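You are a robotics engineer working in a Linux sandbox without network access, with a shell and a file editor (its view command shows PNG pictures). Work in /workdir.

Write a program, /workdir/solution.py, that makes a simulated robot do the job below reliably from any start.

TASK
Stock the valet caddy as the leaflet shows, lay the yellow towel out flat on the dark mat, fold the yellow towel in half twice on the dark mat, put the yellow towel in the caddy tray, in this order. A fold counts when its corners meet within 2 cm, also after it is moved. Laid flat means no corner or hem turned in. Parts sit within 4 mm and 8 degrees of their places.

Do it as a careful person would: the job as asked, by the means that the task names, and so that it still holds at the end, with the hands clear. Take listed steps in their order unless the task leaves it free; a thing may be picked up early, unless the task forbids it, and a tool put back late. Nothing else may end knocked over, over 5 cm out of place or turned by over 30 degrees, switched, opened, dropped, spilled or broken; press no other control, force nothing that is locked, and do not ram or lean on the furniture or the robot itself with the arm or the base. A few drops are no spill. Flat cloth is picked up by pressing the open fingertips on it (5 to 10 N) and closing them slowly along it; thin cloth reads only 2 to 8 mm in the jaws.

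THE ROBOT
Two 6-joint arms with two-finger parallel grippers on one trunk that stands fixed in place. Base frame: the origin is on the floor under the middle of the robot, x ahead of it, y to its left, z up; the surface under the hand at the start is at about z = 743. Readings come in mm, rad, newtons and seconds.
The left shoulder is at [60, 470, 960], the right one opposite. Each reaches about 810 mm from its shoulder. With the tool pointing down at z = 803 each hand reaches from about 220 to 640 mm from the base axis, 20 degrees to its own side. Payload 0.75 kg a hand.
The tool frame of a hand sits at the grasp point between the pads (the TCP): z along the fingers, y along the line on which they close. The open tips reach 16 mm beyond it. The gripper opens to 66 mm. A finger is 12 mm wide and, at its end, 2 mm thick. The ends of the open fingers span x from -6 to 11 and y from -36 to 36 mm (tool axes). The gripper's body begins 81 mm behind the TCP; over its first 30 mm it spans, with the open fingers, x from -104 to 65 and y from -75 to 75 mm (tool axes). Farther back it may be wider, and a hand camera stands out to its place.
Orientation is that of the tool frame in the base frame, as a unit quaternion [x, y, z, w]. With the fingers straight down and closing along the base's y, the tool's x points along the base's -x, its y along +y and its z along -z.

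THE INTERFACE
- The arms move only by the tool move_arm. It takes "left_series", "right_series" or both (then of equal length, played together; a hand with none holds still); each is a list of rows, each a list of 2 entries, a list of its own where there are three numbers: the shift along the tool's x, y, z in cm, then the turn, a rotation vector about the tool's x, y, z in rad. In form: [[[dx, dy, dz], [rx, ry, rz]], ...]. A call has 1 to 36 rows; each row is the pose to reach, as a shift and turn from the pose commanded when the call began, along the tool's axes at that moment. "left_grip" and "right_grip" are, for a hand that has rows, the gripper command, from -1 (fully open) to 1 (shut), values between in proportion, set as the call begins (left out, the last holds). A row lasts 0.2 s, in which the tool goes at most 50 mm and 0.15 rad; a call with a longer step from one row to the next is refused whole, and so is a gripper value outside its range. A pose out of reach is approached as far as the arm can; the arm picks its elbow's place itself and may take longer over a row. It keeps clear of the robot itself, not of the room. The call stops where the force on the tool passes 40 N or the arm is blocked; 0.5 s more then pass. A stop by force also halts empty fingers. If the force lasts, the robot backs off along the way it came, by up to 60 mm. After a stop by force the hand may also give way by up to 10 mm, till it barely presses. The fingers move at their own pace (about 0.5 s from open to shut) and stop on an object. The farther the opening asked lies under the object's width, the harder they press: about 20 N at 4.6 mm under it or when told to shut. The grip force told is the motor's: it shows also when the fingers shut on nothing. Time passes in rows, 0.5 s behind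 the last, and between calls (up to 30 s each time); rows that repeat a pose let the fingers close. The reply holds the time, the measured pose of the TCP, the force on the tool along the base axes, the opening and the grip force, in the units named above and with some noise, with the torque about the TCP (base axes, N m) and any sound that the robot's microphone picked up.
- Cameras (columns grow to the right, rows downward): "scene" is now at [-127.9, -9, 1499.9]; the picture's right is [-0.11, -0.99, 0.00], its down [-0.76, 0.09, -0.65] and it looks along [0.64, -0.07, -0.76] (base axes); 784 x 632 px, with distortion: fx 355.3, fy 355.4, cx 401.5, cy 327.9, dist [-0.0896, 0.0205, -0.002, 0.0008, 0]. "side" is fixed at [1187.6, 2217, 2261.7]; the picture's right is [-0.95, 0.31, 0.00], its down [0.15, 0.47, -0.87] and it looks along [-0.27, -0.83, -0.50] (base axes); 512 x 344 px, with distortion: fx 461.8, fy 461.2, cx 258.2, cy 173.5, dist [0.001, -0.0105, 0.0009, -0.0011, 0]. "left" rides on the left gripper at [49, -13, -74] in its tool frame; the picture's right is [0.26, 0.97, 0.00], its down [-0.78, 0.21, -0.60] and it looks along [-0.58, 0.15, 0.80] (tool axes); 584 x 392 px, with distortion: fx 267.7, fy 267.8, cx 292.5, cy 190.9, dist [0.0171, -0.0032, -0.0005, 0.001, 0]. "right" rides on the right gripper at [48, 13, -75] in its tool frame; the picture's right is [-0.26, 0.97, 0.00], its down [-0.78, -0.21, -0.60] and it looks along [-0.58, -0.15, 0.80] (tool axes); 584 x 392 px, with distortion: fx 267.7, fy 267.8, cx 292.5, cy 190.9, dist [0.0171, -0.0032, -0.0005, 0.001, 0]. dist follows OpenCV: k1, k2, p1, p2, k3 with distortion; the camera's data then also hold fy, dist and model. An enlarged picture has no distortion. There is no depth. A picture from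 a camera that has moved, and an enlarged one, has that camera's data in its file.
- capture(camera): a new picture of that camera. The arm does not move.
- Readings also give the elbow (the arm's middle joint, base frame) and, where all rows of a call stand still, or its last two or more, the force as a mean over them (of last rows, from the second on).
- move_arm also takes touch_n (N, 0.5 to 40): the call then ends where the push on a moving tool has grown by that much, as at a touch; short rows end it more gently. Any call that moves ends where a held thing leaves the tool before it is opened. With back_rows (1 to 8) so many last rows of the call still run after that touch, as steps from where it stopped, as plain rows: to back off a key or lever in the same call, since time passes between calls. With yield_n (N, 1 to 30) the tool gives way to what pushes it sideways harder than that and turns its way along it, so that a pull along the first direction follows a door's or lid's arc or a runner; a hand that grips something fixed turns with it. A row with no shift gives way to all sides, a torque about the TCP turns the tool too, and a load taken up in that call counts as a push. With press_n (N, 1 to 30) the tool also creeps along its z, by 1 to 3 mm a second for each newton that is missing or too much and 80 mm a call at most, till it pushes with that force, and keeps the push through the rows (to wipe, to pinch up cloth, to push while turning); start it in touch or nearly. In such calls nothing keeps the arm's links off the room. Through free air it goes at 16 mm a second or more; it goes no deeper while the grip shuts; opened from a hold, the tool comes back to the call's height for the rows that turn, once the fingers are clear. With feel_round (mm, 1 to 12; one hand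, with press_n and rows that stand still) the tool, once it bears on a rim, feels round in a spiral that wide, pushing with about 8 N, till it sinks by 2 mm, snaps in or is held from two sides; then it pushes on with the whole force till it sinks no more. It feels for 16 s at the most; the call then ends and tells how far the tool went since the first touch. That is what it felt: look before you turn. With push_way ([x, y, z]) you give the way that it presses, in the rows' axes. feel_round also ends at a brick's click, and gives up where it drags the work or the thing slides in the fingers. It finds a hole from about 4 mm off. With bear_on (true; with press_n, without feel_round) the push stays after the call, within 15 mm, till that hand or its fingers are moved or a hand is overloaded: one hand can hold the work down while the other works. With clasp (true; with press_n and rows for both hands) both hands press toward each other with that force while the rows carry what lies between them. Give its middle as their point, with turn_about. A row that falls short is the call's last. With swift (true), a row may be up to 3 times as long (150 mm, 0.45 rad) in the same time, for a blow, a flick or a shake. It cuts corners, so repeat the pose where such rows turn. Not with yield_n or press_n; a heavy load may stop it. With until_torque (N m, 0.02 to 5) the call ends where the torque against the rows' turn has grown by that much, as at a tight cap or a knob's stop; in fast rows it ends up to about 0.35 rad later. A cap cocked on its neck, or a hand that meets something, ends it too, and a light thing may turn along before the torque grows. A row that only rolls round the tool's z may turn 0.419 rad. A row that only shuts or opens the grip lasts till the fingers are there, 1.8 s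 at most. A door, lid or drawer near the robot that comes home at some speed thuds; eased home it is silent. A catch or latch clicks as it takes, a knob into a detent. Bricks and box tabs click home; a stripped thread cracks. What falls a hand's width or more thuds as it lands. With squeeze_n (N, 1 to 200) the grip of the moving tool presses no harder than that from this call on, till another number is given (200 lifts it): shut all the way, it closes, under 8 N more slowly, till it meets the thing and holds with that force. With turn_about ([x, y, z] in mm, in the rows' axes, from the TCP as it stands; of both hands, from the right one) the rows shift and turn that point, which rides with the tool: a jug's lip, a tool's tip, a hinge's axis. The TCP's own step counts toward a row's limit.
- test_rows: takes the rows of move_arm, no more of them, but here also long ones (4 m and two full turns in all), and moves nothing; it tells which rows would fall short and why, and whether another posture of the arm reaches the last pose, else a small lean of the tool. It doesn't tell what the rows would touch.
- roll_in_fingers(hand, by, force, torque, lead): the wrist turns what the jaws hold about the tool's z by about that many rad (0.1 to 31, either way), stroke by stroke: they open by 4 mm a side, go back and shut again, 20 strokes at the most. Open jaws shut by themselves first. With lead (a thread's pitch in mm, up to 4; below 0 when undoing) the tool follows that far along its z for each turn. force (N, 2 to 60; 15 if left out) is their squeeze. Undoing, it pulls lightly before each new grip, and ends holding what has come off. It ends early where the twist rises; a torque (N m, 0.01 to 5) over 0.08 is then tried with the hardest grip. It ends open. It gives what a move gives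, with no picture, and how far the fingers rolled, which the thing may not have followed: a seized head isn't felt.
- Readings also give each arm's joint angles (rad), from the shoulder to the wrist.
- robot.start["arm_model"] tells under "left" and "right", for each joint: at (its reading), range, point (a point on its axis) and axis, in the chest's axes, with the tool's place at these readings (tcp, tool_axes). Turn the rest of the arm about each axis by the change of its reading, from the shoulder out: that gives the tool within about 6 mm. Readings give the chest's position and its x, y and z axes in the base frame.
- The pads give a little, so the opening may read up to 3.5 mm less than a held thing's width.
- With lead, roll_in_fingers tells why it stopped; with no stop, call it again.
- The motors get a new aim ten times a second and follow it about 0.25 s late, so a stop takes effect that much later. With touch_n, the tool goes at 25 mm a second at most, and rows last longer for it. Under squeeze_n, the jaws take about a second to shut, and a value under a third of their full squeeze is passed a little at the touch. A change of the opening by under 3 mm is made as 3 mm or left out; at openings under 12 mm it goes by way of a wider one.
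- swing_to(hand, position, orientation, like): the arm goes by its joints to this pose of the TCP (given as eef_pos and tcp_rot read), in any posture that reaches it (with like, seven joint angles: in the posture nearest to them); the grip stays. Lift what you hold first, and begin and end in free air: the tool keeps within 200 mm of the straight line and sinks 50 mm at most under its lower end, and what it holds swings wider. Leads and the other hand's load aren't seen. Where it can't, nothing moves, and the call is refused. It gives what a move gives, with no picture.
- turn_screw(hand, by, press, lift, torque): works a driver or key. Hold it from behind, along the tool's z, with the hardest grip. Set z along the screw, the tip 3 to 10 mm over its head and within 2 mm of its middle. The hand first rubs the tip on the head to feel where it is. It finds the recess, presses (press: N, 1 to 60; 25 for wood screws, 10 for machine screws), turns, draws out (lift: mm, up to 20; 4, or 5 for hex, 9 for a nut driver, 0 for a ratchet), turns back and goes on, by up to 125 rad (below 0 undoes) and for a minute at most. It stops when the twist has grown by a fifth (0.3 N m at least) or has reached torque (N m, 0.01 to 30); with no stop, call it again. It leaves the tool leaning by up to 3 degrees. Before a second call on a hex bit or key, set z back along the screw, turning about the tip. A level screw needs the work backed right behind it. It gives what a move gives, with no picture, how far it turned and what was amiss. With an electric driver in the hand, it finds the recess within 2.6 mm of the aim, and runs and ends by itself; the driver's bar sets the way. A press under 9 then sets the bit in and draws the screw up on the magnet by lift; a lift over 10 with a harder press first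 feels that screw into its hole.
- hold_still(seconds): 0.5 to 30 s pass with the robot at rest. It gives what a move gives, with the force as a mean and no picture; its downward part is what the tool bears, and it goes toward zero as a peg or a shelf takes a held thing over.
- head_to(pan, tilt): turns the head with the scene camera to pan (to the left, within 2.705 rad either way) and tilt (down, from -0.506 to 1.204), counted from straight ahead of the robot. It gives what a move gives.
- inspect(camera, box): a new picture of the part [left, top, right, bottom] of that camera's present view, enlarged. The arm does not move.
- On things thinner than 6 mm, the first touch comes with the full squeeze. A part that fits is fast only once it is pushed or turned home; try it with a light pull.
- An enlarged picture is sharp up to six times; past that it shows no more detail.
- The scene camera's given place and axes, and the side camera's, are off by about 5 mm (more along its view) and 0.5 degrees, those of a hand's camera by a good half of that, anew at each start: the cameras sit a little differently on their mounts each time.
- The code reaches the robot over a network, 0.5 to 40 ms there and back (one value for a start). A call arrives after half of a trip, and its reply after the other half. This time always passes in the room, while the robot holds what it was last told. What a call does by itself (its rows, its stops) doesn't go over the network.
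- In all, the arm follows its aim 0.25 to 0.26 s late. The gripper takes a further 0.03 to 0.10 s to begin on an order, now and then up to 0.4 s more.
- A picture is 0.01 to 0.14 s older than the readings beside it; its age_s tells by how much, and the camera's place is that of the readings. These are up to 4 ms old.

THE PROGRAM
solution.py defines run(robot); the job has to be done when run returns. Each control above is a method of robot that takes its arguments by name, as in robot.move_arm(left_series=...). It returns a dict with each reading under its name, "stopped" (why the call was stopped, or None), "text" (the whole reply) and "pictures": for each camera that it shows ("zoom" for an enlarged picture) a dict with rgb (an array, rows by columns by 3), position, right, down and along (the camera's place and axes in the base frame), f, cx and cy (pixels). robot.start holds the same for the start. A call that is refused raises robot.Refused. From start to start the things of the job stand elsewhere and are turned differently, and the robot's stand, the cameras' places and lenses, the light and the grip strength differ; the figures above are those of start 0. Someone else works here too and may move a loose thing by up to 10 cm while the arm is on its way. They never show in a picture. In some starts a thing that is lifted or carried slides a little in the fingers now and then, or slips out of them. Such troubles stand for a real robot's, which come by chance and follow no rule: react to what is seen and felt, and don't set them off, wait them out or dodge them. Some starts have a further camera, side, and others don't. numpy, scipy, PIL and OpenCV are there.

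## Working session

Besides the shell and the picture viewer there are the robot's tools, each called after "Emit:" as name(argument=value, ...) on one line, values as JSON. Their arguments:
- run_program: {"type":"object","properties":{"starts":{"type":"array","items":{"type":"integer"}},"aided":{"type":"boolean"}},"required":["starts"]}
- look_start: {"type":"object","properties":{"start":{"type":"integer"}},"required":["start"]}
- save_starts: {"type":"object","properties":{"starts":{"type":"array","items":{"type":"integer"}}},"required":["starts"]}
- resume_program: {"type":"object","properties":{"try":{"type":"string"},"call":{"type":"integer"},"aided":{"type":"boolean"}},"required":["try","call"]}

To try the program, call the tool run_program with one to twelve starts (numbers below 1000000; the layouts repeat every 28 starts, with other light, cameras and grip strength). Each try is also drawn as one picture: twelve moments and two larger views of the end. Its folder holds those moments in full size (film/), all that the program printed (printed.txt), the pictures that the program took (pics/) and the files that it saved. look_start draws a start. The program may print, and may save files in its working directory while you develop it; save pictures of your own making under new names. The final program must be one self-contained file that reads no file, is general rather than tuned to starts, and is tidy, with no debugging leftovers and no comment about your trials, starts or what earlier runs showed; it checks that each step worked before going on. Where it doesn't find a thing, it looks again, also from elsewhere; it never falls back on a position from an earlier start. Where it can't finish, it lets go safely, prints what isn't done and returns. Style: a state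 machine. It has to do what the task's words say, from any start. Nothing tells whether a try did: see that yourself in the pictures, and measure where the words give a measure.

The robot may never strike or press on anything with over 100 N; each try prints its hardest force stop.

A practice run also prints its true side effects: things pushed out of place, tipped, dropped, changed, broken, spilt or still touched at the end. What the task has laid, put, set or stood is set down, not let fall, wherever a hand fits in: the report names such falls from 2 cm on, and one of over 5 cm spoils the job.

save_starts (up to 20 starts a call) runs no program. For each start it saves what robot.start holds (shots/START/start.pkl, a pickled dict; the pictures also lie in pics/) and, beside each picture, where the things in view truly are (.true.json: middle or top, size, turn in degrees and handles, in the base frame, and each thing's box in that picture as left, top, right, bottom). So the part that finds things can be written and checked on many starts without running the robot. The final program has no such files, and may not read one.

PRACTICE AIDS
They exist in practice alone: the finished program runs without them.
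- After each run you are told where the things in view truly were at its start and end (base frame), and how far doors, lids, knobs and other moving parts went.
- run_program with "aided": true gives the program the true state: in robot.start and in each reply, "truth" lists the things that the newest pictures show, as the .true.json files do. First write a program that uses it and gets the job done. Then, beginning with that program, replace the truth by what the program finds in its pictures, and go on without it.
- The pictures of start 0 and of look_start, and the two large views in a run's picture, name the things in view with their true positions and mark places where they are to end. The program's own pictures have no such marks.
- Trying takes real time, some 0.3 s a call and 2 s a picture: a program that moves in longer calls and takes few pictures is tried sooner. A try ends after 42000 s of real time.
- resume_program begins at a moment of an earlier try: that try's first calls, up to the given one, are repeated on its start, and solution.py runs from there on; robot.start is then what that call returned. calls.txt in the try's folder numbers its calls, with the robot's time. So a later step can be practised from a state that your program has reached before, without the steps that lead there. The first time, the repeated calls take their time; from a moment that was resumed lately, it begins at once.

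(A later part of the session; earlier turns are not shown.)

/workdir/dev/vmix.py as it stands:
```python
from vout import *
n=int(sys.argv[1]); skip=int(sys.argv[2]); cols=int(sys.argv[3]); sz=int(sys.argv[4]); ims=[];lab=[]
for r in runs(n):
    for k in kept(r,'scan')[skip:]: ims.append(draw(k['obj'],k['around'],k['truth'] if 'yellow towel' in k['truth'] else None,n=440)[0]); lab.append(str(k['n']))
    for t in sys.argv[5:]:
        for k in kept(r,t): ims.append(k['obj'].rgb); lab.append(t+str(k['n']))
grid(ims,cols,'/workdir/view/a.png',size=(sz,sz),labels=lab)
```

Emit:
resume_program(try="025_start3", call=551, aided=true)

```text
start 3: the program ran to its end; ended at 892 s after 25 calls; force stops 0; side effects: valet towel is still touched; picture: runs/026_start3/film.png
truly, at the start (base frame, mm): valet caddy middle [388.0, -419.0, 760.0], turned -96.0 degrees; glass cleaner bottle middle [223.0, 265.0, 800.0], turned 141.0 degrees; wax bottle middle [310.0, 257.0, 800.0], turned -130.0 degrees; wheel cleaner bottle middle [218.0, 481.0, 800.0], turned -55.0 degrees; touch-up paint stick middle [288.0, 331.0, 782.0], turned -143.0 degrees; lacquer stick middle [192.0, 346.0, 782.0], turned 170.0 degrees; door seal stick middle [320.0, 520.0, 782.0], turned -83.0 degrees; lock oil stick middle [383.0, 431.0, 782.0], turned 105.0 degrees; yellow towel middle [491.0, 307.0, 760.0], its own corners [[504.0, 342.0, 741.0], [582.0, 278.0, 774.0], [580.0, 320.0, 769.0], [343.0, 269.0, 742.0]], 28% lying open; dark mat top [385.0, -10.0, 743.0], turned -90.0 degrees; caddy tray top [329.0, -413.0, 744.0], turned -96.0 degrees
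truly, at the end (base frame, mm): valet caddy middle [388.0, -419.0, 760.0], turned -96.0 degrees; glass cleaner bottle middle [520.0, -364.0, 808.0], turned 83.0 degrees; wax bottle middle [515.0, -432.0, 808.0], turned 149.0 degrees; wheel cleaner bottle middle [507.0, -499.0, 808.0], turned -136.0 degrees; touch-up paint stick middle [463.0, -350.0, 790.0], turned 108.0 degrees; lacquer stick middle [458.0, -399.0, 790.0], turned -147.0 degrees; door seal stick middle [453.0, -451.0, 790.0], turned 128.0 degrees; lock oil stick middle [449.0, -502.0, 790.0], turned -16.0 degrees; yellow towel middle [376.0, 70.0, 753.0], its own corners [[339.0, 139.0, 744.0], [350.0, 71.0, 778.0], [321.0, 162.0, 769.0], [329.0, 141.0, 759.0]], 23% lying open; dark mat top [385.0, -10.0, 743.0], turned -90.0 degrees; caddy tray top [329.0, -413.0, 744.0], turned -96.0 degrees
CRASH pped = self.move(paths, **options)
  File "solution.py", line 405, in move
    raise Trouble(f"a way is out of the {arm.name} hand's reach")
<run_path>.Trouble: a way is out of the right hand's reach
```

```bash
cd /workdir; cut -c1-190 runs/026*/log.txt | grep -v "SAVED\|down"; cd dev; python3 vmix.py 26 0 4 380 p_hang jaws
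```

```text
[553 862s 1r] RESUMED 025_start3:551
[560 878s 25r]   pressed [0.99,1.3,1.15] [-4.4,-2.8,12.9] [1.32,3.62]
[561 880s 31r]   pressed [1.0,1.18,1.15] [-1.9,-0.7,10.2] [1.4,1.64]
[562 882s 40r]   pinched [3.3,22.3,0.9] 6.20
[565 883s 46r] TOWEL pinched [[339.0,139.0,744.0],[332.0,-164.0,744.0],[315.0,-159.0,768.0],[330.0,138.0,764.0]] open 0.42 top 783.00 {}
[567 885s 54r] TOWEL lift [[339.0,139.0,744.0],[350.0,-140.0,798.0],[315.0,-136.0,821.0],[330.0,137.0,764.0]] open 0.39 top 839.00 {}
[572 891s 87r] TOWEL over [[339.0,139.0,744.0],[349.0,73.0,774.0],[324.0,160.0,777.0],[329.0,141.0,759.0]] open 0.22 top 803.00 {}
[576 892s 97r] CRASH Traceback (most recent call last):
  File "solution.py", line 1831, in run
    try: fn(d)
         ~~^^^
  File "solution.py", line 1884, in main
    rig.stay([R],3,opening=20.); jaws(rig,R); rig.go({R:R.place.shifted(at(40*n,40.))},speed=60)
                                              ~~~~~~^^^^^^^^^^^^^^^^^^^^^^^^^^^^^^^^^^^^^^^^^^^^
  File "solution.py", line 466, in go
    stopped = self.move(paths, **options)
  File "solution.py", line 405, in move
    raise Trouble(f"a way is out of the {arm.name} hand's reach")
<run_path>.Trouble: a way is out of the right hand's reach

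[576 892s 97r] end
```

```bash
cd /workdir && ls && wc -l src/*.py && ls exp dev && cat src/00_head.py src/70_cloth.py src/90_towel_job.py
```

```text
dev
exp
pics
runs
shots
solution.py
src
start0
view
   30 src/00_head.py
  179 src/10_geometry.py
  305 src/20_arm.py
  140 src/30_calibration.py
  293 src/40_kit.py
  224 src/50_handling.py
  149 src/60_towel.py
  108 src/70_cloth.py
  216 src/80_stock.py
  134 src/90_towel_job.py
 1778 total
dev:
__pycache__
align.py
b.sh
build.py
common.py
design.py
edit.py
explib.py
fing.py
fitcal.py
fric.py
hooks.py
lag.py
lag2.py
lib.py
mkres.py
mock.py
plot.py
show.py
stiff.py
t.py
t_black.py
t_black2.py
t_cal.py
t_hover.py
t_kit.py
v1.py
v2.py
v3.py
vheld.py
vhover.py
vmix.py
vout.py

exp:
base.py
c1.py
c2.py
cl.py
cm.py
e1.py
e2.py
e2b.py
e3.py
e4.py
e5.py
full.py
res.py
s1.py
s2.py
s3.py
s4.py
stock.py
tw.py
"""Stocks the valet caddy, then spreads, folds and stows the yellow towel."""
import copy
import itertools
import math
from collections import Counter
from dataclasses import dataclass, field, replace
from enum import Enum, auto

import cv2
import numpy as np
from scipy import ndimage
from scipy.optimize import least_squares, linear_sum_assignment
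from scipy.spatial.transform import Rotation

# Lengths are in mm and angles in rad, in the robot's base frame unless noted.
UP = np.array([0.0, 0.0, 1.0])
MAT_Z = 743.0
BENCH_Z = 740.0
MAT_HALF = np.array([200.0, 210.0])
WORK_AREA = np.array([[-235.0, -480.0], [200.0, 548.0]])    # the bench, from the mat's middle
DECK_X, DECK_Z = 170.0, 835.0       # front edge and top of the robot's own deck
TIP = 16.0                          # the fingertips reach this far beyond the TCP
FULL_OPENING = 66.0
TRAVEL_Z = 1010.0                   # a held bottle clears the standing ones


class Trouble(Exception):
    """A step did not work out; the state machine decides what to do about it."""


# ---------------------------------------------------------------- handling the towel

PINCH_OPENING = 48.0
PINCH_GAP = 4.0         # the outer finger comes down this far outside the hem
CORNER_INSET = 16.0
PRESS = 6.0             # newtons


def pinch_places(arm, point, inward, level, least_lean=0.0, opening=PINCH_OPENING):
    """The places, one for each way round of the hand, that set one fingertip on the cloth and
    the other just outside its edge."""
    tip = at(point + (opening / 2 - PINCH_GAP) * inward, level)
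    azimuth, found = arm.azimuth(tip), []
    for quarter in (math.pi / 2, -math.pi / 2):
        yaw = azimuth + wrap(bearing(inward) + quarter - azimuth)
        outward = heading(yaw) * np.sign(math.cos(yaw - azimuth))
        for lean in np.arange(least_lean, 0.86, 0.05):
            place = Place(tip, yaw, lean * outward).with_tip(tip)
            if arm.reaches(place, place.shifted(at(6 * heading(azimuth), 25.0))):
                found.append(place)
                break
    return found


def press_down(rig, arm, place, opening):
    """Brings the fingertips down on a place until they press there."""
    rig.travel(arm, arm.within_reach(place.shifted(55 * UP)), height=HOVER_Z + 30, opening=opening, pause=1)
    rig.go({arm: place.shifted(32 * UP)}, speed=60, pause=2)
    for height in (20, 10, 3):
        if arm.place.tip[2] > place.tip[2] + height + 3:
            rig.move({arm: arm.place.with_tip(place.tip + height * UP)}, speed=40, pause=2)
        trace('  down', arm.place.tip - place.tip, (arm.place.lean - place.lean) * 1000)  # dev
    for _ in range(4):
        before = arm.place.tip[2]
        rig.press(arm, PRESS, rows=6)
        trace('  pressed', arm.place.tip - place.tip, arm.force, (arm.place.lean - place.lean) * 1000)  # dev
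        if arm.force[2] > 5 and (arm.place.tip[2] > before - 0.7 or arm.place.tip[2] < place.tip[2] + 1):
            break


def pinch(rig, arm, place, opening=PINCH_OPENING, sweep=np.zeros(2)):
    """Presses the open fingertips down at a place and closes them along the cloth."""
    press_down(rig, arm, place, opening)
    rig.press(arm, PRESS, rows=7, shift=sweep, opening=0.0, squeeze_n=18)
    trace('  pinched', arm.place.tip - place.tip, arm.width)  # dev
    rig.go({arm: arm.place.with_tip(at(arm.place.tip, place.tip[2] + 10))}, speed=50)
    jaws(rig, arm)  # dev
    if arm.width < 0.7:
        raise Trouble("the fingers did not catch the towel")


def lead(rig, tracks, yaws=None, speed=130.0, pause=1, leans=None):
    """Takes the fingertips that hold the towel through points, turning the hands evenly to
    their last yaws and leaning them no more than their reach asks."""
    tracks = {arm: np.vstack([arm.place.tip, points]) for arm, points in tracks.items()}
    legs = np.max([length(np.diff(points, axis=0)) for points in tracks.values()], 0) + 1e-3
    marks = np.r_[0, np.cumsum(legs)]
    stops = np.concatenate([np.linspace(a, b, math.ceil((b - a) / (0.2 * speed)) + 1)[1:]
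                            for a, b in zip(marks, marks[1:])])
    paths = {}
    for arm, points in tracks.items():
        start = arm.place
        end = replace(start, yaw=(yaws or {}).get(arm, start.yaw), lean=(leans or {}).get(arm, np.zeros(2)))
        paths[arm] = []
        for stop in stops:
            tip = np.array([np.interp(stop, marks, column) for column in points.T])
            paths[arm].append(arm.within_reach(start.toward(end, stop / marks[-1]).with_tip(tip)).with_tip(tip))
    rig.go(paths, speed=1.5 * speed, pause=pause)
    if any(arm.width < 0.5 for arm in tracks):
        raise Trouble("the towel slipped out of the fingers")


def let_lie(rig, outwards):
    """Opens the hands and draws each up and outward off the towel."""
    rig.stay(list(outwards), 3, opening=30.0)
    rig.go({arm: arm.within_reach(arm.place.shifted(at(12 * way, 45.0))) for arm, way in outwards.items()}, speed=60)


def span(rig):
    return float(length(rig.left.place.tip - rig.right.place.tip))


def abreast(rig, middles, width, way=np.array([0.0, 1.0])):
    """Tracks for both hands, a width apart about the middles, the left one along the way."""
    return {arm: np.asarray(middles) + arm.side * width / 2 * at(way, 0.0) for arm in rig.arms}


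def stretch(rig, most):
    """Draws the right hand away from the left till the towel between them is just taut."""
    left, right = rig.arms
    way, pulls = unit(right.place.tip - left.place.tip), []
    while span(rig) < most:
        rig.go({right: right.place.shifted(8 * way)}, speed=40, pause=1)
        pulls.append((left.force - right.force) @ way / 2)
        trace('  stretch', span(rig), pulls[-1])  # dev
        if pulls[-1] > min(pulls) + 3.0:
            break
    return span(rig) - 8


def laying(start, end, drop):
    """The track on which cloth that hangs this far below the fingertips is drawn out flat, its
    low end trailing from the first touch on."""
    way, slide = unit(end - start), length(end - start) - drop
    curve = [(0.29, 0.6, 0.87), (0.55, 0.75, 0.68), (0.81, 0.85, 0.41), (0.94, 0.95, 0.21), (1.0, 1.0, 0.05)]
    return np.array([at(start + (a * drop + b * slide) * way, MAT_Z + c * drop) for a, b, c in curve])


HEM_GRIP = 22.0         # a pinch holds the cloth about this far from its edge
ALONG_Y = np.array([0.0, 1.0])


def hand_turned(arm, places, turn):
    """Of the places for a pinch, the one from which the wrist best makes a turn."""
    if not places:
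        raise Trouble(f"the {arm.name} hand does not reach the towel")
    return min(places, key=lambda place: abs(place.yaw + turn + 0.8 * arm.side))


class Job(Stocking):
    """The further states, which spread, fold and stow the towel."""

    def __init__(self, robot):
        super().__init__(robot)
        self.towel = None       # its outline as last seen
        self.turns = {}         # for each hand that holds the towel, the yaw at which to lay it

    @property
    def near_edge(self):
        """The middle of the near hem of the towel as it is to lie: on the mat and in reach."""
        x, y = self.mat.origin
        return np.array([max(x - MAT_HALF[0] + 20, DECK_X + 75), np.clip(0.0, y - 35, y + 35)])

    def find_towel(self):
        around = self.towel.middle if self.towel else self.mat.world([100.0, 370.0])
        self.towel = scan(self.rig, self.rig.arms, around, 430 if self.towel else 330)
        towel('scan')  # dev
        return State.DRAW_OUT

    def draw_out(self):
        """Hangs the towel from its best corner and draws it out along the bench."""
        rig, left = self.rig, self.rig.left
        corner = next(corner for corner in self.towel.corners()
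                      if pinch_places(left, corner.point, corner.inward, CLOTH_Z))
        trace('corner', corner.point, corner.flaw, corner.parts)  # dev
        turn = wrap(-math.pi / 2 - bearing(corner.inward))
        level = self.level_at(corner.point) + 1.5
        place = hand_turned(left, pinch_places(left, corner.point, corner.inward, level), turn + 0.4)
        rig.rest(rig.right)
        pinch(rig, left, place)
        drop = math.sqrt(2) * SIDE - HEM_GRIP
        start = np.array([max(self.mat.origin[0] - 100, 340), max(self.mat.origin[1] - 130, -130)])
        lead(rig, {left: [at(place.tip[:2] + 50 * corner.inward, MAT_Z + drop + 15)]}, speed=160)
        lead(rig, {left: [at(start, MAT_Z + drop + 15)]}, {left: place.yaw + turn}, pause=4)
        track = [at(start + [0, y], MAT_Z + z) for y, z in ((100, drop - 45), (470, 40), (530, 25))]
        lead(rig, {left: track})
        towel('kite')  # dev
        return State.DOUBLE

    def double(self):
        """Takes a hem near the towel's far tip with the other hand and lays the towel down
        doubled, so that a corner next to the first one stands out."""
        rig, (left, right) = self.rig, self.rig.arms
        held = left.place.tip[:2]
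        outline = glance(rig, right, held - [0, SIDE * 1.25])
        tip = length(outline.border - held).argmax()
        axis, options = unit(held - outline.border[tip]), []
        for sign in (1, -1):
            point, way = fit_line(outline.border[(tip + sign * np.arange(55, 86)) % len(outline.border)])
            inward = across(way) * np.sign(outline.value(outline.mask, point + 10 * across(way)) - 0.5)
            places = pinch_places(right, point, inward, CLOTH_Z)
            if places:
                options.append((abs((point - outline.border[tip]) @ across(axis)), places))
        pinch(rig, right, hand_turned(right, max(options, key=lambda option: option[0])[1] if options else [], 0.0))
        drop, width = 0.77 * SIDE, span(rig) - 2
        middle = at((left.place.tip + right.place.tip) / 2 - [0, 60, 0], MAT_Z + drop + 25)
        start = np.array([self.near_edge[0] - 15, self.near_edge[1] + 20])
        lead(rig, abreast(rig, [middle, at(start + [40, 15], middle[2])], width), pause=1)
        width = stretch(rig, 400.0)
        lead(rig, abreast(rig, [at(start, middle[2] - 10)], width), pause=3)
        towel('hang1')  # dev
        lead(rig, abreast(rig, laying(start, start + [drop + 50, 0], drop), width), speed=110)
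        let_lie(rig, {right: -ALONG_Y})
        towel('triangle')  # dev
        return State.TAKE_SECOND

    def take_second(self):
        """Takes the corner next to the one that the left hand holds."""
        rig, (left, right) = self.rig, self.rig.arms
        held = left.place.tip[:2]
        outline = glance(rig, right, held - [0.6 * SIDE, 0.65 * SIDE])
        corners = [corner for corner in outline.corners() if abs(length(corner.point - held) - 0.92 * SIDE) < 45]
        trace('second', [(c.point, c.flaw, c.runs, length(c.point - held)) for c in corners[:2]])  # dev
        if not corners:
            raise Trouble("no second corner of the towel stands out")
        corner = corners[0]
        hem, inward = sorted(corner.ways, key=lambda way: -way @ (held - corner.point))
        turn = wrap(-bearing(inward))
        place = hand_turned(right, pinch_places(right, corner.point + CORNER_INSET * hem, inward, CLOTH_Z), turn)
        pinch(rig, right, place)
        self.turns = {left: left.place.yaw + math.pi / 4, right: place.yaw + turn}
        self.away = -1.0
        return State.SPREAD

    def spread(self):
        """Lifts the towel by two corners and lays it out flat."""
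        rig, (left, right) = self.rig, self.rig.arms
        drop, way = SIDE - HEM_GRIP, unit((left.place.tip - right.place.tip)[:2])
        top, width = MAT_Z + drop + 20, min(span(rig), SIDE - 55)
        end = self.near_edge + [HEM_GRIP, 0]
        start = end + [drop + 50, 0]
        middle = at((left.place.tip + right.place.tip) / 2, top)
        lead(rig, abreast(rig, [middle], width, way))
        lead(rig, abreast(rig, [at(end + [170, 10], top)], width), self.turns)
        width = stretch(rig, SIDE)
        lead(rig, abreast(rig, [at(start, top)], width), pause=4)
        towel('hang2'); scene(self.mat, 'p_hang2', 900., (200, 300, 160))  # dev
        lead(rig, abreast(rig, laying(start, end, drop), width), speed=110)
        towel('laid2'); trace(left.place.tip, right.place.tip); keep('p_end', [rig.look(left), rig.look(right)])  # dev
        let_lie(rig, {arm: np.array([-1.0, 0.0]) for arm in rig.arms})
        self.towel = scan(rig, rig.arms, end + [drop / 2, 0])
        towel('flat?')  # dev
        return State.DONE


def run_job(job, state):
    while state is not State.DONE:
        try:
            trace('==', state.name)  # dev
            if job.caddy: save_job(job)  # dev
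            state = getattr(job, state.name.lower())()
        except Trouble as trouble:
            trace('TROUBLE', trouble)  # dev
            print(state.name, str(trouble)[:60])
            job.failures[state] += 1
            if sum(job.failures.values()) > 5 or state.value > State.CHECK_STOCK.value:
                return
            job.let_go()
            if state in (State.HAND_OVER, State.SEAT_PART, State.CHECK_STOCK):
                state = State.FIND_CADDY
```

```bash
cd /workdir && cat src/20_arm.py src/60_towel.py
```

```text
# ---------------------------------------------------------------- the arms

class Arm:
    """One arm's kinematics, with its calibrated joint offsets and its joints' friction."""

    JOINTS = [0, 1, 3, 4, 5, 6]
    LAG_RISING = np.array([3.0, 10.0, 8.0, 3.0, 2.0, 4.0]) / 1000
    LAG_FALLING = np.array([-3.0, -25.0, -6.0, -3.0, -9.0, -4.0]) / 1000
    LOWEST = np.array([-2.0, -1.2, 0.55, -1.5, 0.2, -2.9])
    HIGHEST = np.array([2.0, 1.15, 2.7, 1.5, 2.1, 2.9])

    def __init__(self, name, start):
        model, chest = start["arm_model"][name], np.array(start["chest position"])
        self.name = name
        self.side = 1.0 if name == "left" else -1.0
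        self.home = np.array(model["at"])[self.JOINTS]
        self.home_axes = unit(np.array(model["axis"])[self.JOINTS])
        self.home_points = np.array(model["point"])[self.JOINTS] + chest
        self.home_tcp = np.array(model["tcp"]) + chest
        self.home_tool = Rotation.from_matrix(np.array(model["tool_axes"]).T).as_matrix()
        self.shoulder = self.home_points[1]
        self.offsets = np.zeros(6)      # true joint angles less the readings
        self.mount = np.zeros(6)        # the camera's shift and turn on its mount
        self.lag = np.zeros(6)          # commanded joint angles less the readings
        self.gains = np.ones(3)         # the camera's white balance
        self.load = None                # the part that the fingers hold
        self.read(start)
        self.eye_point = self.eye(View(start["pictures"][name]))[0]

    def read(self, reply):
        rough = np.array(reply[self.name + "_joint angles"])[self.JOINTS]
        self.told_point = np.array(reply[self.name + "_eef_pos"])
        self.told_axes = Rotation.from_quat(reply[self.name + "_tcp_rot"]).as_matrix()
        self.joints = self.refine(self.told_point, self.told_axes, rough)[0]
        self.width = reply[self.name + "_width"]
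        self.force = np.array(reply[self.name + "_contact_force"])

    def forward(self, joints):
        """The TCP, the tool's axes and the Jacobian at these joint angles."""
        turn, shift = np.eye(3), np.zeros(3)
        axes, points = [], []
        for axis, point, angle in zip(self.home_axes, self.home_points, joints - self.home):
            axes.append(turn @ axis)
            points.append(turn @ point + shift)
            turn = turn @ turned(axis * angle)
            shift = points[-1] - turn @ point
        tcp = turn @ self.home_tcp + shift
        jacobian = np.hstack([np.cross(axes, tcp - np.array(points)), axes]).T
        return tcp, turn @ self.home_tool, jacobian

    def refine(self, point, axes, joints):
        for _ in range(20):
            tcp, tool, jacobian = self.forward(joints)
            error = np.r_[point - tcp, turn_of(axes @ tool.T)]
            if length(error[:3]) < 0.05 and length(error[3:]) < 2e-4:
                return joints, True
            step = np.linalg.lstsq(jacobian, error, rcond=None)[0]
            joints = joints + step * min(1.0, 0.5 / np.abs(step).max())
        return joints, False

    def azimuth(self, point):
        return bearing(point[:2] - self.shoulder[:2])

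    def solve(self, place, slack=0.0):
        """The joint readings that truly put the tool at a place; None if it is out of reach."""
        axes = place.axes
        wrist = place.point - length(self.home_tcp - self.home_points[4]) * axes[:, 2]
        if length(wrist - self.shoulder) > length(np.diff(self.home_points[[1, 2, 4]], axis=0)).sum():
            return None
        azimuth = self.azimuth(wrist)
        seed = np.array([-self.side * azimuth, 0.3, 1.3, 0.0, 1.2, self.side * (place.yaw - azimuth)])
        joints, found = self.refine(place.point, axes, seed)
        joints = joints - self.offsets
        within = np.all(joints > self.LOWEST - slack) and np.all(joints < self.HIGHEST + slack)
        return joints if found and within else None

    def reaches(self, *places):
        return all(self.solve(place) is not None for place in places)

    @property
    def place(self):
        """Where the tool truly is."""
        tcp, axes, _ = self.forward(self.joints + self.offsets)
        lean = unit(axes[:2, 2]) * math.acos(np.clip(-axes[2, 2], -1, 1))
        upright = turned([-lean[1], lean[0], 0.0]) @ axes
        near = self.side * (self.joints[5] + self.joints[3] - self.joints[0])
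        return Place(tcp, near + wrap(bearing(-upright[:, 0]) - near), lean)

    def lag_after(self, lag, step):
        """The friction's lag once the joints have been asked to turn by a step."""
        share = np.clip(np.abs(step) / 0.003, 0, 1)
        falling = self.LAG_FALLING.copy()
        falling[1] *= length(self.told_point[:2] - self.shoulder[:2]) / 330
        return lag + share * (np.where(step > 0, self.LAG_RISING, falling) - lag)

    def camera(self, joints, eye, offsets, mount):
        """The true origin and axes of the hand camera; eye is its told place on the tool."""
        tcp, axes, _ = self.forward(joints + offsets)
        return tcp + axes @ (eye[0] + mount[:3]), axes @ turned(mount[3:]) @ eye[1]

    def eye(self, view):
        return self.told_axes.T @ (view.origin - self.told_point), self.told_axes.T @ view.axes

    def finger_outlines(self):
        """For each finger, points in the tool's axes whose hull encloses it."""
        half = self.width / 2
        shape = np.array([[x, y, z] for z, xs, ys in FINGER_SECTIONS for x in xs for y in ys])
        return [(shape + [0, half, 0]) * [1, side, 1] for side in (1, -1)]

    def leaning(self, point, yaw=None, most=0.7, spare=12.0):
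        """The most upright place, leaning away from the shoulder, that reaches a point."""
        way = unit(point[:2] - self.shoulder[:2])
        for angle in np.arange(0.0, most + 0.01, 0.05):
            place = Place(np.array(point, float), bearing(way) if yaw is None else yaw, way * angle)
            if self.reaches(place.shifted(at(way * spare, spare))):
                return place
        raise Trouble(f"the {self.name} hand does not reach {np.round(point)}")

    def aimed(self, target, distance, yaw, lean):
        """The place from which the camera sees a target just beyond the open fingertips."""
        axes = Place(target, yaw, lean).axes
        return Place(target - axes @ (self.eye_point + distance * SIGHT_LINE), yaw, lean)

    def viewpoints(self, target, distance, lowest):
        """Places from which to look down on a target, the best first and each from another side."""
        azimuth, found = self.azimuth(target), []
        for roll in (0.0, 0.8, -0.8, 1.6, -1.6, 2.4, -2.4):
            for outward in np.arange(0.0, 0.9, 0.1):
                lean = outward * heading(azimuth) - 0.3 * heading(azimuth + roll)
                place = self.aimed(target, distance, azimuth + roll, lean)
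                if place.point[2] > lowest and self.reaches(place, self.aimed(target, distance, azimuth + roll, 0.9 * lean)):
                    found.append((outward + 0.05 * abs(place.yaw - self.place.yaw), place))
                    break
        return [place for _, place in sorted(found, key=lambda pair: pair[0])]

    def within_reach(self, place):
        """A place in free air, leaning further outward if that is needed to reach it."""
        way = unit(place.point[:2] - self.shoulder[:2])
        for angle in np.arange(0.0, 1.45, 0.05):
            leant = replace(place, lean=place.lean + way * angle)
            if self.reaches(leant, leant.shifted(at(way * 8, 0.0))):
                return leant
        raise Trouble(f"the {self.name} hand does not reach {np.round(place.point)}")


SIGHT_LINE = np.array([-0.32, 0.0, 0.947])      # in the tool's axes
# A finger's cross sections in the tool's axes: z, its extent in x, and in y beyond the pad.
FINGER_SECTIONS = [(17.0, (-5.0, 7.0), (0.0, 3.0)),
                   (-14.0, (-8.0, 15.0), (0.0, 14.0)),
                   (-36.0, (-11.0, 17.0), (0.0, 38.0)),
                   (-70.0, (-16.0, 15.0), (0.0, 36.0))]


class Rig:
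    """The robot's controls in terms of true places."""

    def __init__(self, robot):
        self.robot = robot
        self.left, self.right = self.arms = [Arm(name, robot.start) for name in ("left", "right")]

    def other(self, arm):
        return self.right if arm is self.left else self.left

    def _read(self, reply):
        for arm in self.arms:
            arm.read(reply)
        return reply

    def wait(self, seconds):
        self._read(self.robot.hold_still(seconds=seconds))

    @staticmethod
    def _steps(paths, speed):
        """The paths cut into rows, with the same number of rows for each arm."""
        steps = {arm: [] for arm in paths}
        starts = {arm: arm.place for arm in paths}
        for goals in zip(*paths.values()):
            goals = dict(zip(paths, goals))
            count = max(max(length(goal.point - starts[arm].point),
                            330 * length(turn_of(goal.axes @ starts[arm].axes.T)),
                            330 * abs(goal.yaw - starts[arm].yaw))
                        for arm, goal in goals.items()) / (0.2 * speed)
            count = max(1, math.ceil(count))
            for arm, goal in goals.items():
                steps[arm] += [starts[arm].toward(goal, (i + 1) / count) for i in range(count)]
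            starts = goals
        return steps

    def move(self, paths, speed=200.0, opening=None, pause=0, **options):
        """Takes each arm through its places (mm a second); returns why it stopped, or None."""
        paths = {arm: path if isinstance(path, list) else [path] for arm, path in paths.items()}
        plans = {}
        for arm, steps in self._steps(paths, speed).items():
            plans[arm] = [arm.solve(step, slack=0.1) for step in steps + steps[-1:] * pause]
            if any(joints is None for joints in plans[arm]):
                raise Trouble(f"a way is out of the {arm.name} hand's reach")
        count = len(next(iter(plans.values())))
        for first in range(0, count, 36):
            call = dict(options)
            lags = {}
            for arm, plan in plans.items():
                call[arm.name + "_series"], lags[arm] = self._rows(arm, plan[first:first + 36])
            stopped = self._call(call, plans, opening)
            for arm, lag in lags.items():
                arm.lag = lag * (0.0 if stopped else 1.0)
            if stopped:
                return stopped
        return None

    @staticmethod
    def _rows(arm, plan):
        """Rows that lead the joints by their friction's lag, and the lag at their end."""
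        origin, axes, _ = arm.forward(arm.joints + arm.lag)
        rows, lag, last = [], arm.lag, arm.joints
        shift, turn = np.zeros(3), np.eye(3)
        for joints in plan:
            lag, last = arm.lag_after(lag, joints - last), joints
            tcp, tool, _ = arm.forward(joints + lag)
            step, swing = axes.T @ (tcp - origin) - shift, turn_of(turn.T @ axes.T @ tool)
            share = 1 / max(1.0, length(step) / 49, length(swing) / 0.147)
            shift, turn = shift + share * step, turn @ turned(share * swing)
            rows.append([(shift / 10).tolist(), turn_of(turn).tolist()])
        return rows, lag

    def _call(self, call, arms, opening):
        if opening is not None:
            for arm in arms:
                call[arm.name + "_grip"] = float(np.clip(1 - 2 * opening / FULL_OPENING, -1, 1))
        try:
            reply = self._read(self.robot.move_arm(**call))
        except self.robot.Refused as refusal:
            raise Trouble(f"a move was refused: {refusal}") from None
        return reply["stopped"] or ("out of reach" if "out of reach" in reply["text"] else None)

    def allows(self, arm, place):
        """Whether the robot lets a hand go straight to a place, which may be near its own deck."""
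        origin, axes, _ = arm.forward(arm.joints + arm.lag)
        tcp, tool, _ = arm.forward(arm.solve(place))
        row = [(axes.T @ (tcp - origin) / 10).tolist(), turn_of(axes.T @ tool).tolist()]
        return "fall short" not in self.robot.test_rows(**{arm.name + "_series": [row]})["text"]

    def stay(self, arms, rows=1, opening=None, **options):
        """Rows that stand still, to work the fingers or to press."""
        call = {arm.name + "_series": [[[0, 0, 0], [0, 0, 0]]] * rows for arm in arms}
        return self._call({**call, **options}, arms, opening)

    def press(self, arm, force, rows, shift=np.zeros(2), opening=None, **options):
        """Presses a hand down while it slides by a shift in all but the last two rows."""
        axes = arm.told_axes
        series = [[(min(1.0, row / (rows - 2)) * at(shift, 0.0) @ axes / 10).tolist(), [0, 0, 0]]
                  for row in range(1, rows + 1)]
        call = {arm.name + "_series": series, "press_n": force, "push_way": (-UP @ axes).tolist()}
        return self._call({**call, **options}, [arm], opening)

    def go(self, paths, **options):
        """A move that has to reach its end."""
        stopped = self.move(paths, **options)
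        if stopped:
            raise Trouble(f"a move ended early: {stopped}")

    def settle(self, arm, goal, spot=np.zeros(3), within=1.0, tries=3):
        """Corrects sideways until a spot that rides with the tool stands where the goal has it."""
        for _ in range(tries):
            here = arm.place
            miss = (goal.world(spot) - here.world(spot))[:2]
            trace('  settle', miss, here.point[2] - goal.point[2], length(here.lean - goal.lean) * 1000)  # dev
            if length(miss) < within:
                return
            self.go({arm: here.shifted(at(0.8 * miss, -0.7))}, pause=3)

    def travel(self, arm, goal, height=TRAVEL_Z, **options):
        """Goes up, over and down to a place."""
        here = arm.place
        path = [goal]
        if goal.point[2] < height - 5:
            path.insert(0, arm.within_reach(goal.at_height(height)))
        if here.point[2] < height - 15:
            path.insert(0, arm.within_reach(here.at_height(height)))
        self.go({arm: path}, **options)

    def rest(self, arm):
        """Draws a hand back to its own side, out of the other's way."""
        goal = Place(at(arm.shoulder[:2] + [270.0, 0.0], TRAVEL_Z + 40), 0.0)
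        if length(arm.place.point - goal.point) > 60:
            self.travel(arm, goal)

    def _true_view(self, arm, picture):
        view = View(picture)
        view.rgb = cv2.transform(view.rgb, np.diag(arm.gains))
        view.joints, view.eye = arm.joints, arm.eye(view)
        view.origin, view.axes = arm.camera(arm.joints, view.eye, arm.offsets, arm.mount)
        return view.behind([arm.place.world(outline) for outline in arm.finger_outlines()])

    def look(self, arm):
        return self._true_view(arm, self.robot.capture(camera=arm.name)["pictures"][arm.name])

    def enlarge(self, arm, view, points, margin=0.0):
        """An enlarged picture of the part of a present view that holds the points."""
        pixels = view.project(points).reshape(-1, 2)
        low = np.clip(pixels.min(0) - margin, 0, view.size - 12)
        high = np.clip(pixels.max(0) + margin, low + 10, view.size - 1)
        reply = self.robot.inspect(camera=arm.name, box=[int(v) for v in (*low, *high)])
        return self._true_view(arm, reply["pictures"]["zoom"])


# ---------------------------------------------------------------- seeing the towel

SIDE = 300.0
CLOTH_Z = MAT_Z + 1.5


@dataclass
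class Corner:
    """A point of the towel's outline, the ways of its two edges, how far these run straight,
    and how little it looks like a single square corner lying flat."""
    point: np.ndarray
    ways: np.ndarray
    runs: np.ndarray
    flaw: float

    @property
    def inward(self):
        return unit(self.ways.sum(0))


def fit_line(points):
    """A point on the line through some points, and its way from the first to the last."""
    middle = points.mean(0)
    way = np.linalg.svd(points - middle, full_matrices=False)[2][0]
    return middle, way * np.sign(way @ (points[-1] - points[0]))


def crossing(first, second):
    (a, u), (b, v) = first, second
    return a + u * ((b - a) @ across(v)) / (u @ across(v) + 1e-9)


class Outline:
    """The towel from above, pieced together from views, on a grid of 1 mm around a point."""

    def __init__(self, views, around, reach=420):
        self.views = views
        self.low = np.round(around[:2]) - reach
        grid = at(plan_grid(self.low, self.low + 2 * reach, 1.0), CLOTH_Z)
        total, weights = np.zeros(grid.shape[:2] + (2,)), np.zeros(grid.shape[:2])
        for view in views:
            rays = grid - view.origin
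            steep = -unit(rays)[..., 2]
            weight = view.sees(grid) * (steep > 0.6) * (400 * steep / length(rays)) ** 6
            layers = np.dstack([likeness(view.rgb, "yellow"), view.rgb[..., 0] / towel_red(view)])
            total += weight[..., None] * view.sample(layers, grid)
            weights += weight
        yellow, self.shade = np.moveaxis(total / (weights[..., None] + 1e-9), -1, 0)
        self.seen = weights > 0
        labels, count = ndimage.label(grown(shrunk(blurred(yellow, 1.0) > 0.5, 2), 4))
        sizes = np.bincount(labels.ravel(), minlength=2)[1:]
        self.mask = ndimage.binary_fill_holes((labels == sizes.argmax() + 1) & (blurred(yellow, 1.0) > 0.5))
        self.area = float(self.mask.sum())
        self.border = np.zeros((0, 2))
        if self.area > 1000:
            contours = cv2.findContours(self.mask.astype(np.uint8), cv2.RETR_EXTERNAL, cv2.CHAIN_APPROX_NONE)[0]
            points = ndimage.gaussian_filter1d(max(contours, key=len)[:, 0, ::-1].astype(float), 1.5, axis=0, mode="wrap")
            run = np.r_[0, np.cumsum(length(np.diff(points, axis=0)))]
            self.border = self.low + np.stack([np.interp(np.arange(run[-1]), run, c) for c in points.T], -1)

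    def value(self, image, points):
        return pick(image, (np.asarray(points)[..., :2] - self.low)[..., ::-1])

    @property
    def middle(self):
        return self.low + np.argwhere(self.mask).mean(0)

    def cut_off(self):
        """The points of the border beyond which nothing was seen."""
        return self.border[self.value(grown(~self.seen, 6), self.border) > 0.5]

    def corners(self):
        """The outline's points, the most like a flat corner first."""
        border = self.border
        before, after = (unit(np.roll(border, k, 0) - border) for k in (22, -22))
        sharp = (before * after).sum(1) - 2 * (self.value(self.mask, border + 8 * unit(before + after)) < 0.5)
        peaks = np.nonzero((sharp == ndimage.maximum_filter1d(sharp, 41, mode="wrap")) & (sharp > -0.7))[0]
        creases = length(np.dstack(np.gradient(blurred(self.shade, 1.5)))) * shrunk(self.mask, 6)
        found = []
        for peak in peaks:
            arms = [border[(peak + sign * np.arange(5, int(SIDE) + 20)) % len(border)] for sign in (1, -1)]
            lines = [fit_line(arm[:35]) for arm in arms]
            ways = np.array([way for _, way in lines])
            point = crossing(*lines)
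            blunt = length(point - border[peak])
            if blunt > 25:
                point = border[peak]
            sector = point + np.linspace(0, 45, 23)[:, None, None] * unit(np.linspace(*ways, 15))
            crease = np.percentile(self.value(creases, sector), 95)
            unseen = self.value(grown(~self.seen, 6), sector).max()
            parts = [abs(ways[0] @ ways[1]) / 0.25, max(blunt - 2.5, 0) / 3, crease / 0.012, 9 * unseen]
            found.append(Corner(point, ways, np.array([straight_run(point, arm) for arm in arms]), float(length(parts))))
            found[-1].parts = parts  # dev
        return sorted(found, key=lambda corner: corner.flaw)


def straight_run(start, points):
    """How far a row of points keeps to a straight line from its start."""
    for count in range(len(points), 10, -5):
        offsets = points[:count] - start
        if np.abs(offsets @ across(unit(offsets[-1]))).max() < 2 + 0.03 * count:
            return float(length(offsets[-1]))
    return 0.0


def towel_red(view):
    """The red of the towel where it is well lit."""
    reds = view.rgb[..., 0][likeness(view.rgb, "yellow") > 0.5]
    return float(np.percentile(reds, 70)) if len(reds) > 50 else 200.0


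def glance(rig, arm, target):
    """The towel's outline near a point, as one hand sees it from two sides."""
    views = []
    for place in arm.viewpoints(at(target, CLOTH_Z), 330, HOVER_Z + 20)[:2]:
        rig.travel(arm, place, height=HOVER_Z + 40, opening=FULL_OPENING, pause=2)
        views.append(rig.look(arm))
    keep('scan', views, around=target)  # dev
    outline = Outline(views, target)
    if len(outline.border) == 0:
        raise Trouble("the towel is not where it was laid")
    return outline


def scan(rig, arms, around, distance=430.0):
    """Looks down on the towel near a point till its whole outline has been seen."""
    views, target, used = [], np.array(around[:2], float), Counter()
    for _ in range(6):
        arm = min(arms, key=lambda arm: length(target - arm.shoulder[:2]))
        places = arm.viewpoints(at(target, CLOTH_Z), distance, HOVER_Z + 40)
        if not places:
            break
        if rig.other(arm) in arms:
            rig.rest(rig.other(arm))
        key = tuple(np.round(target / 80))
        rig.travel(arm, places[used[key] % len(places)], height=HOVER_Z + 40, opening=FULL_OPENING, pause=2)
        used[key] += 1
        views.append(rig.look(arm))
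        outline = Outline(views, around)
        gaps = outline.cut_off()
        if len(gaps) == 0:
            keep('scan', views, around=around)  # dev
            return outline
        farthest = gaps[length(gaps - outline.middle).argmax()]
        target = gaps[length(gaps - farthest) < 120].mean(0)
    keep('scan', views, around=around)  # dev
    raise Trouble("the towel is not to be seen whole")
```

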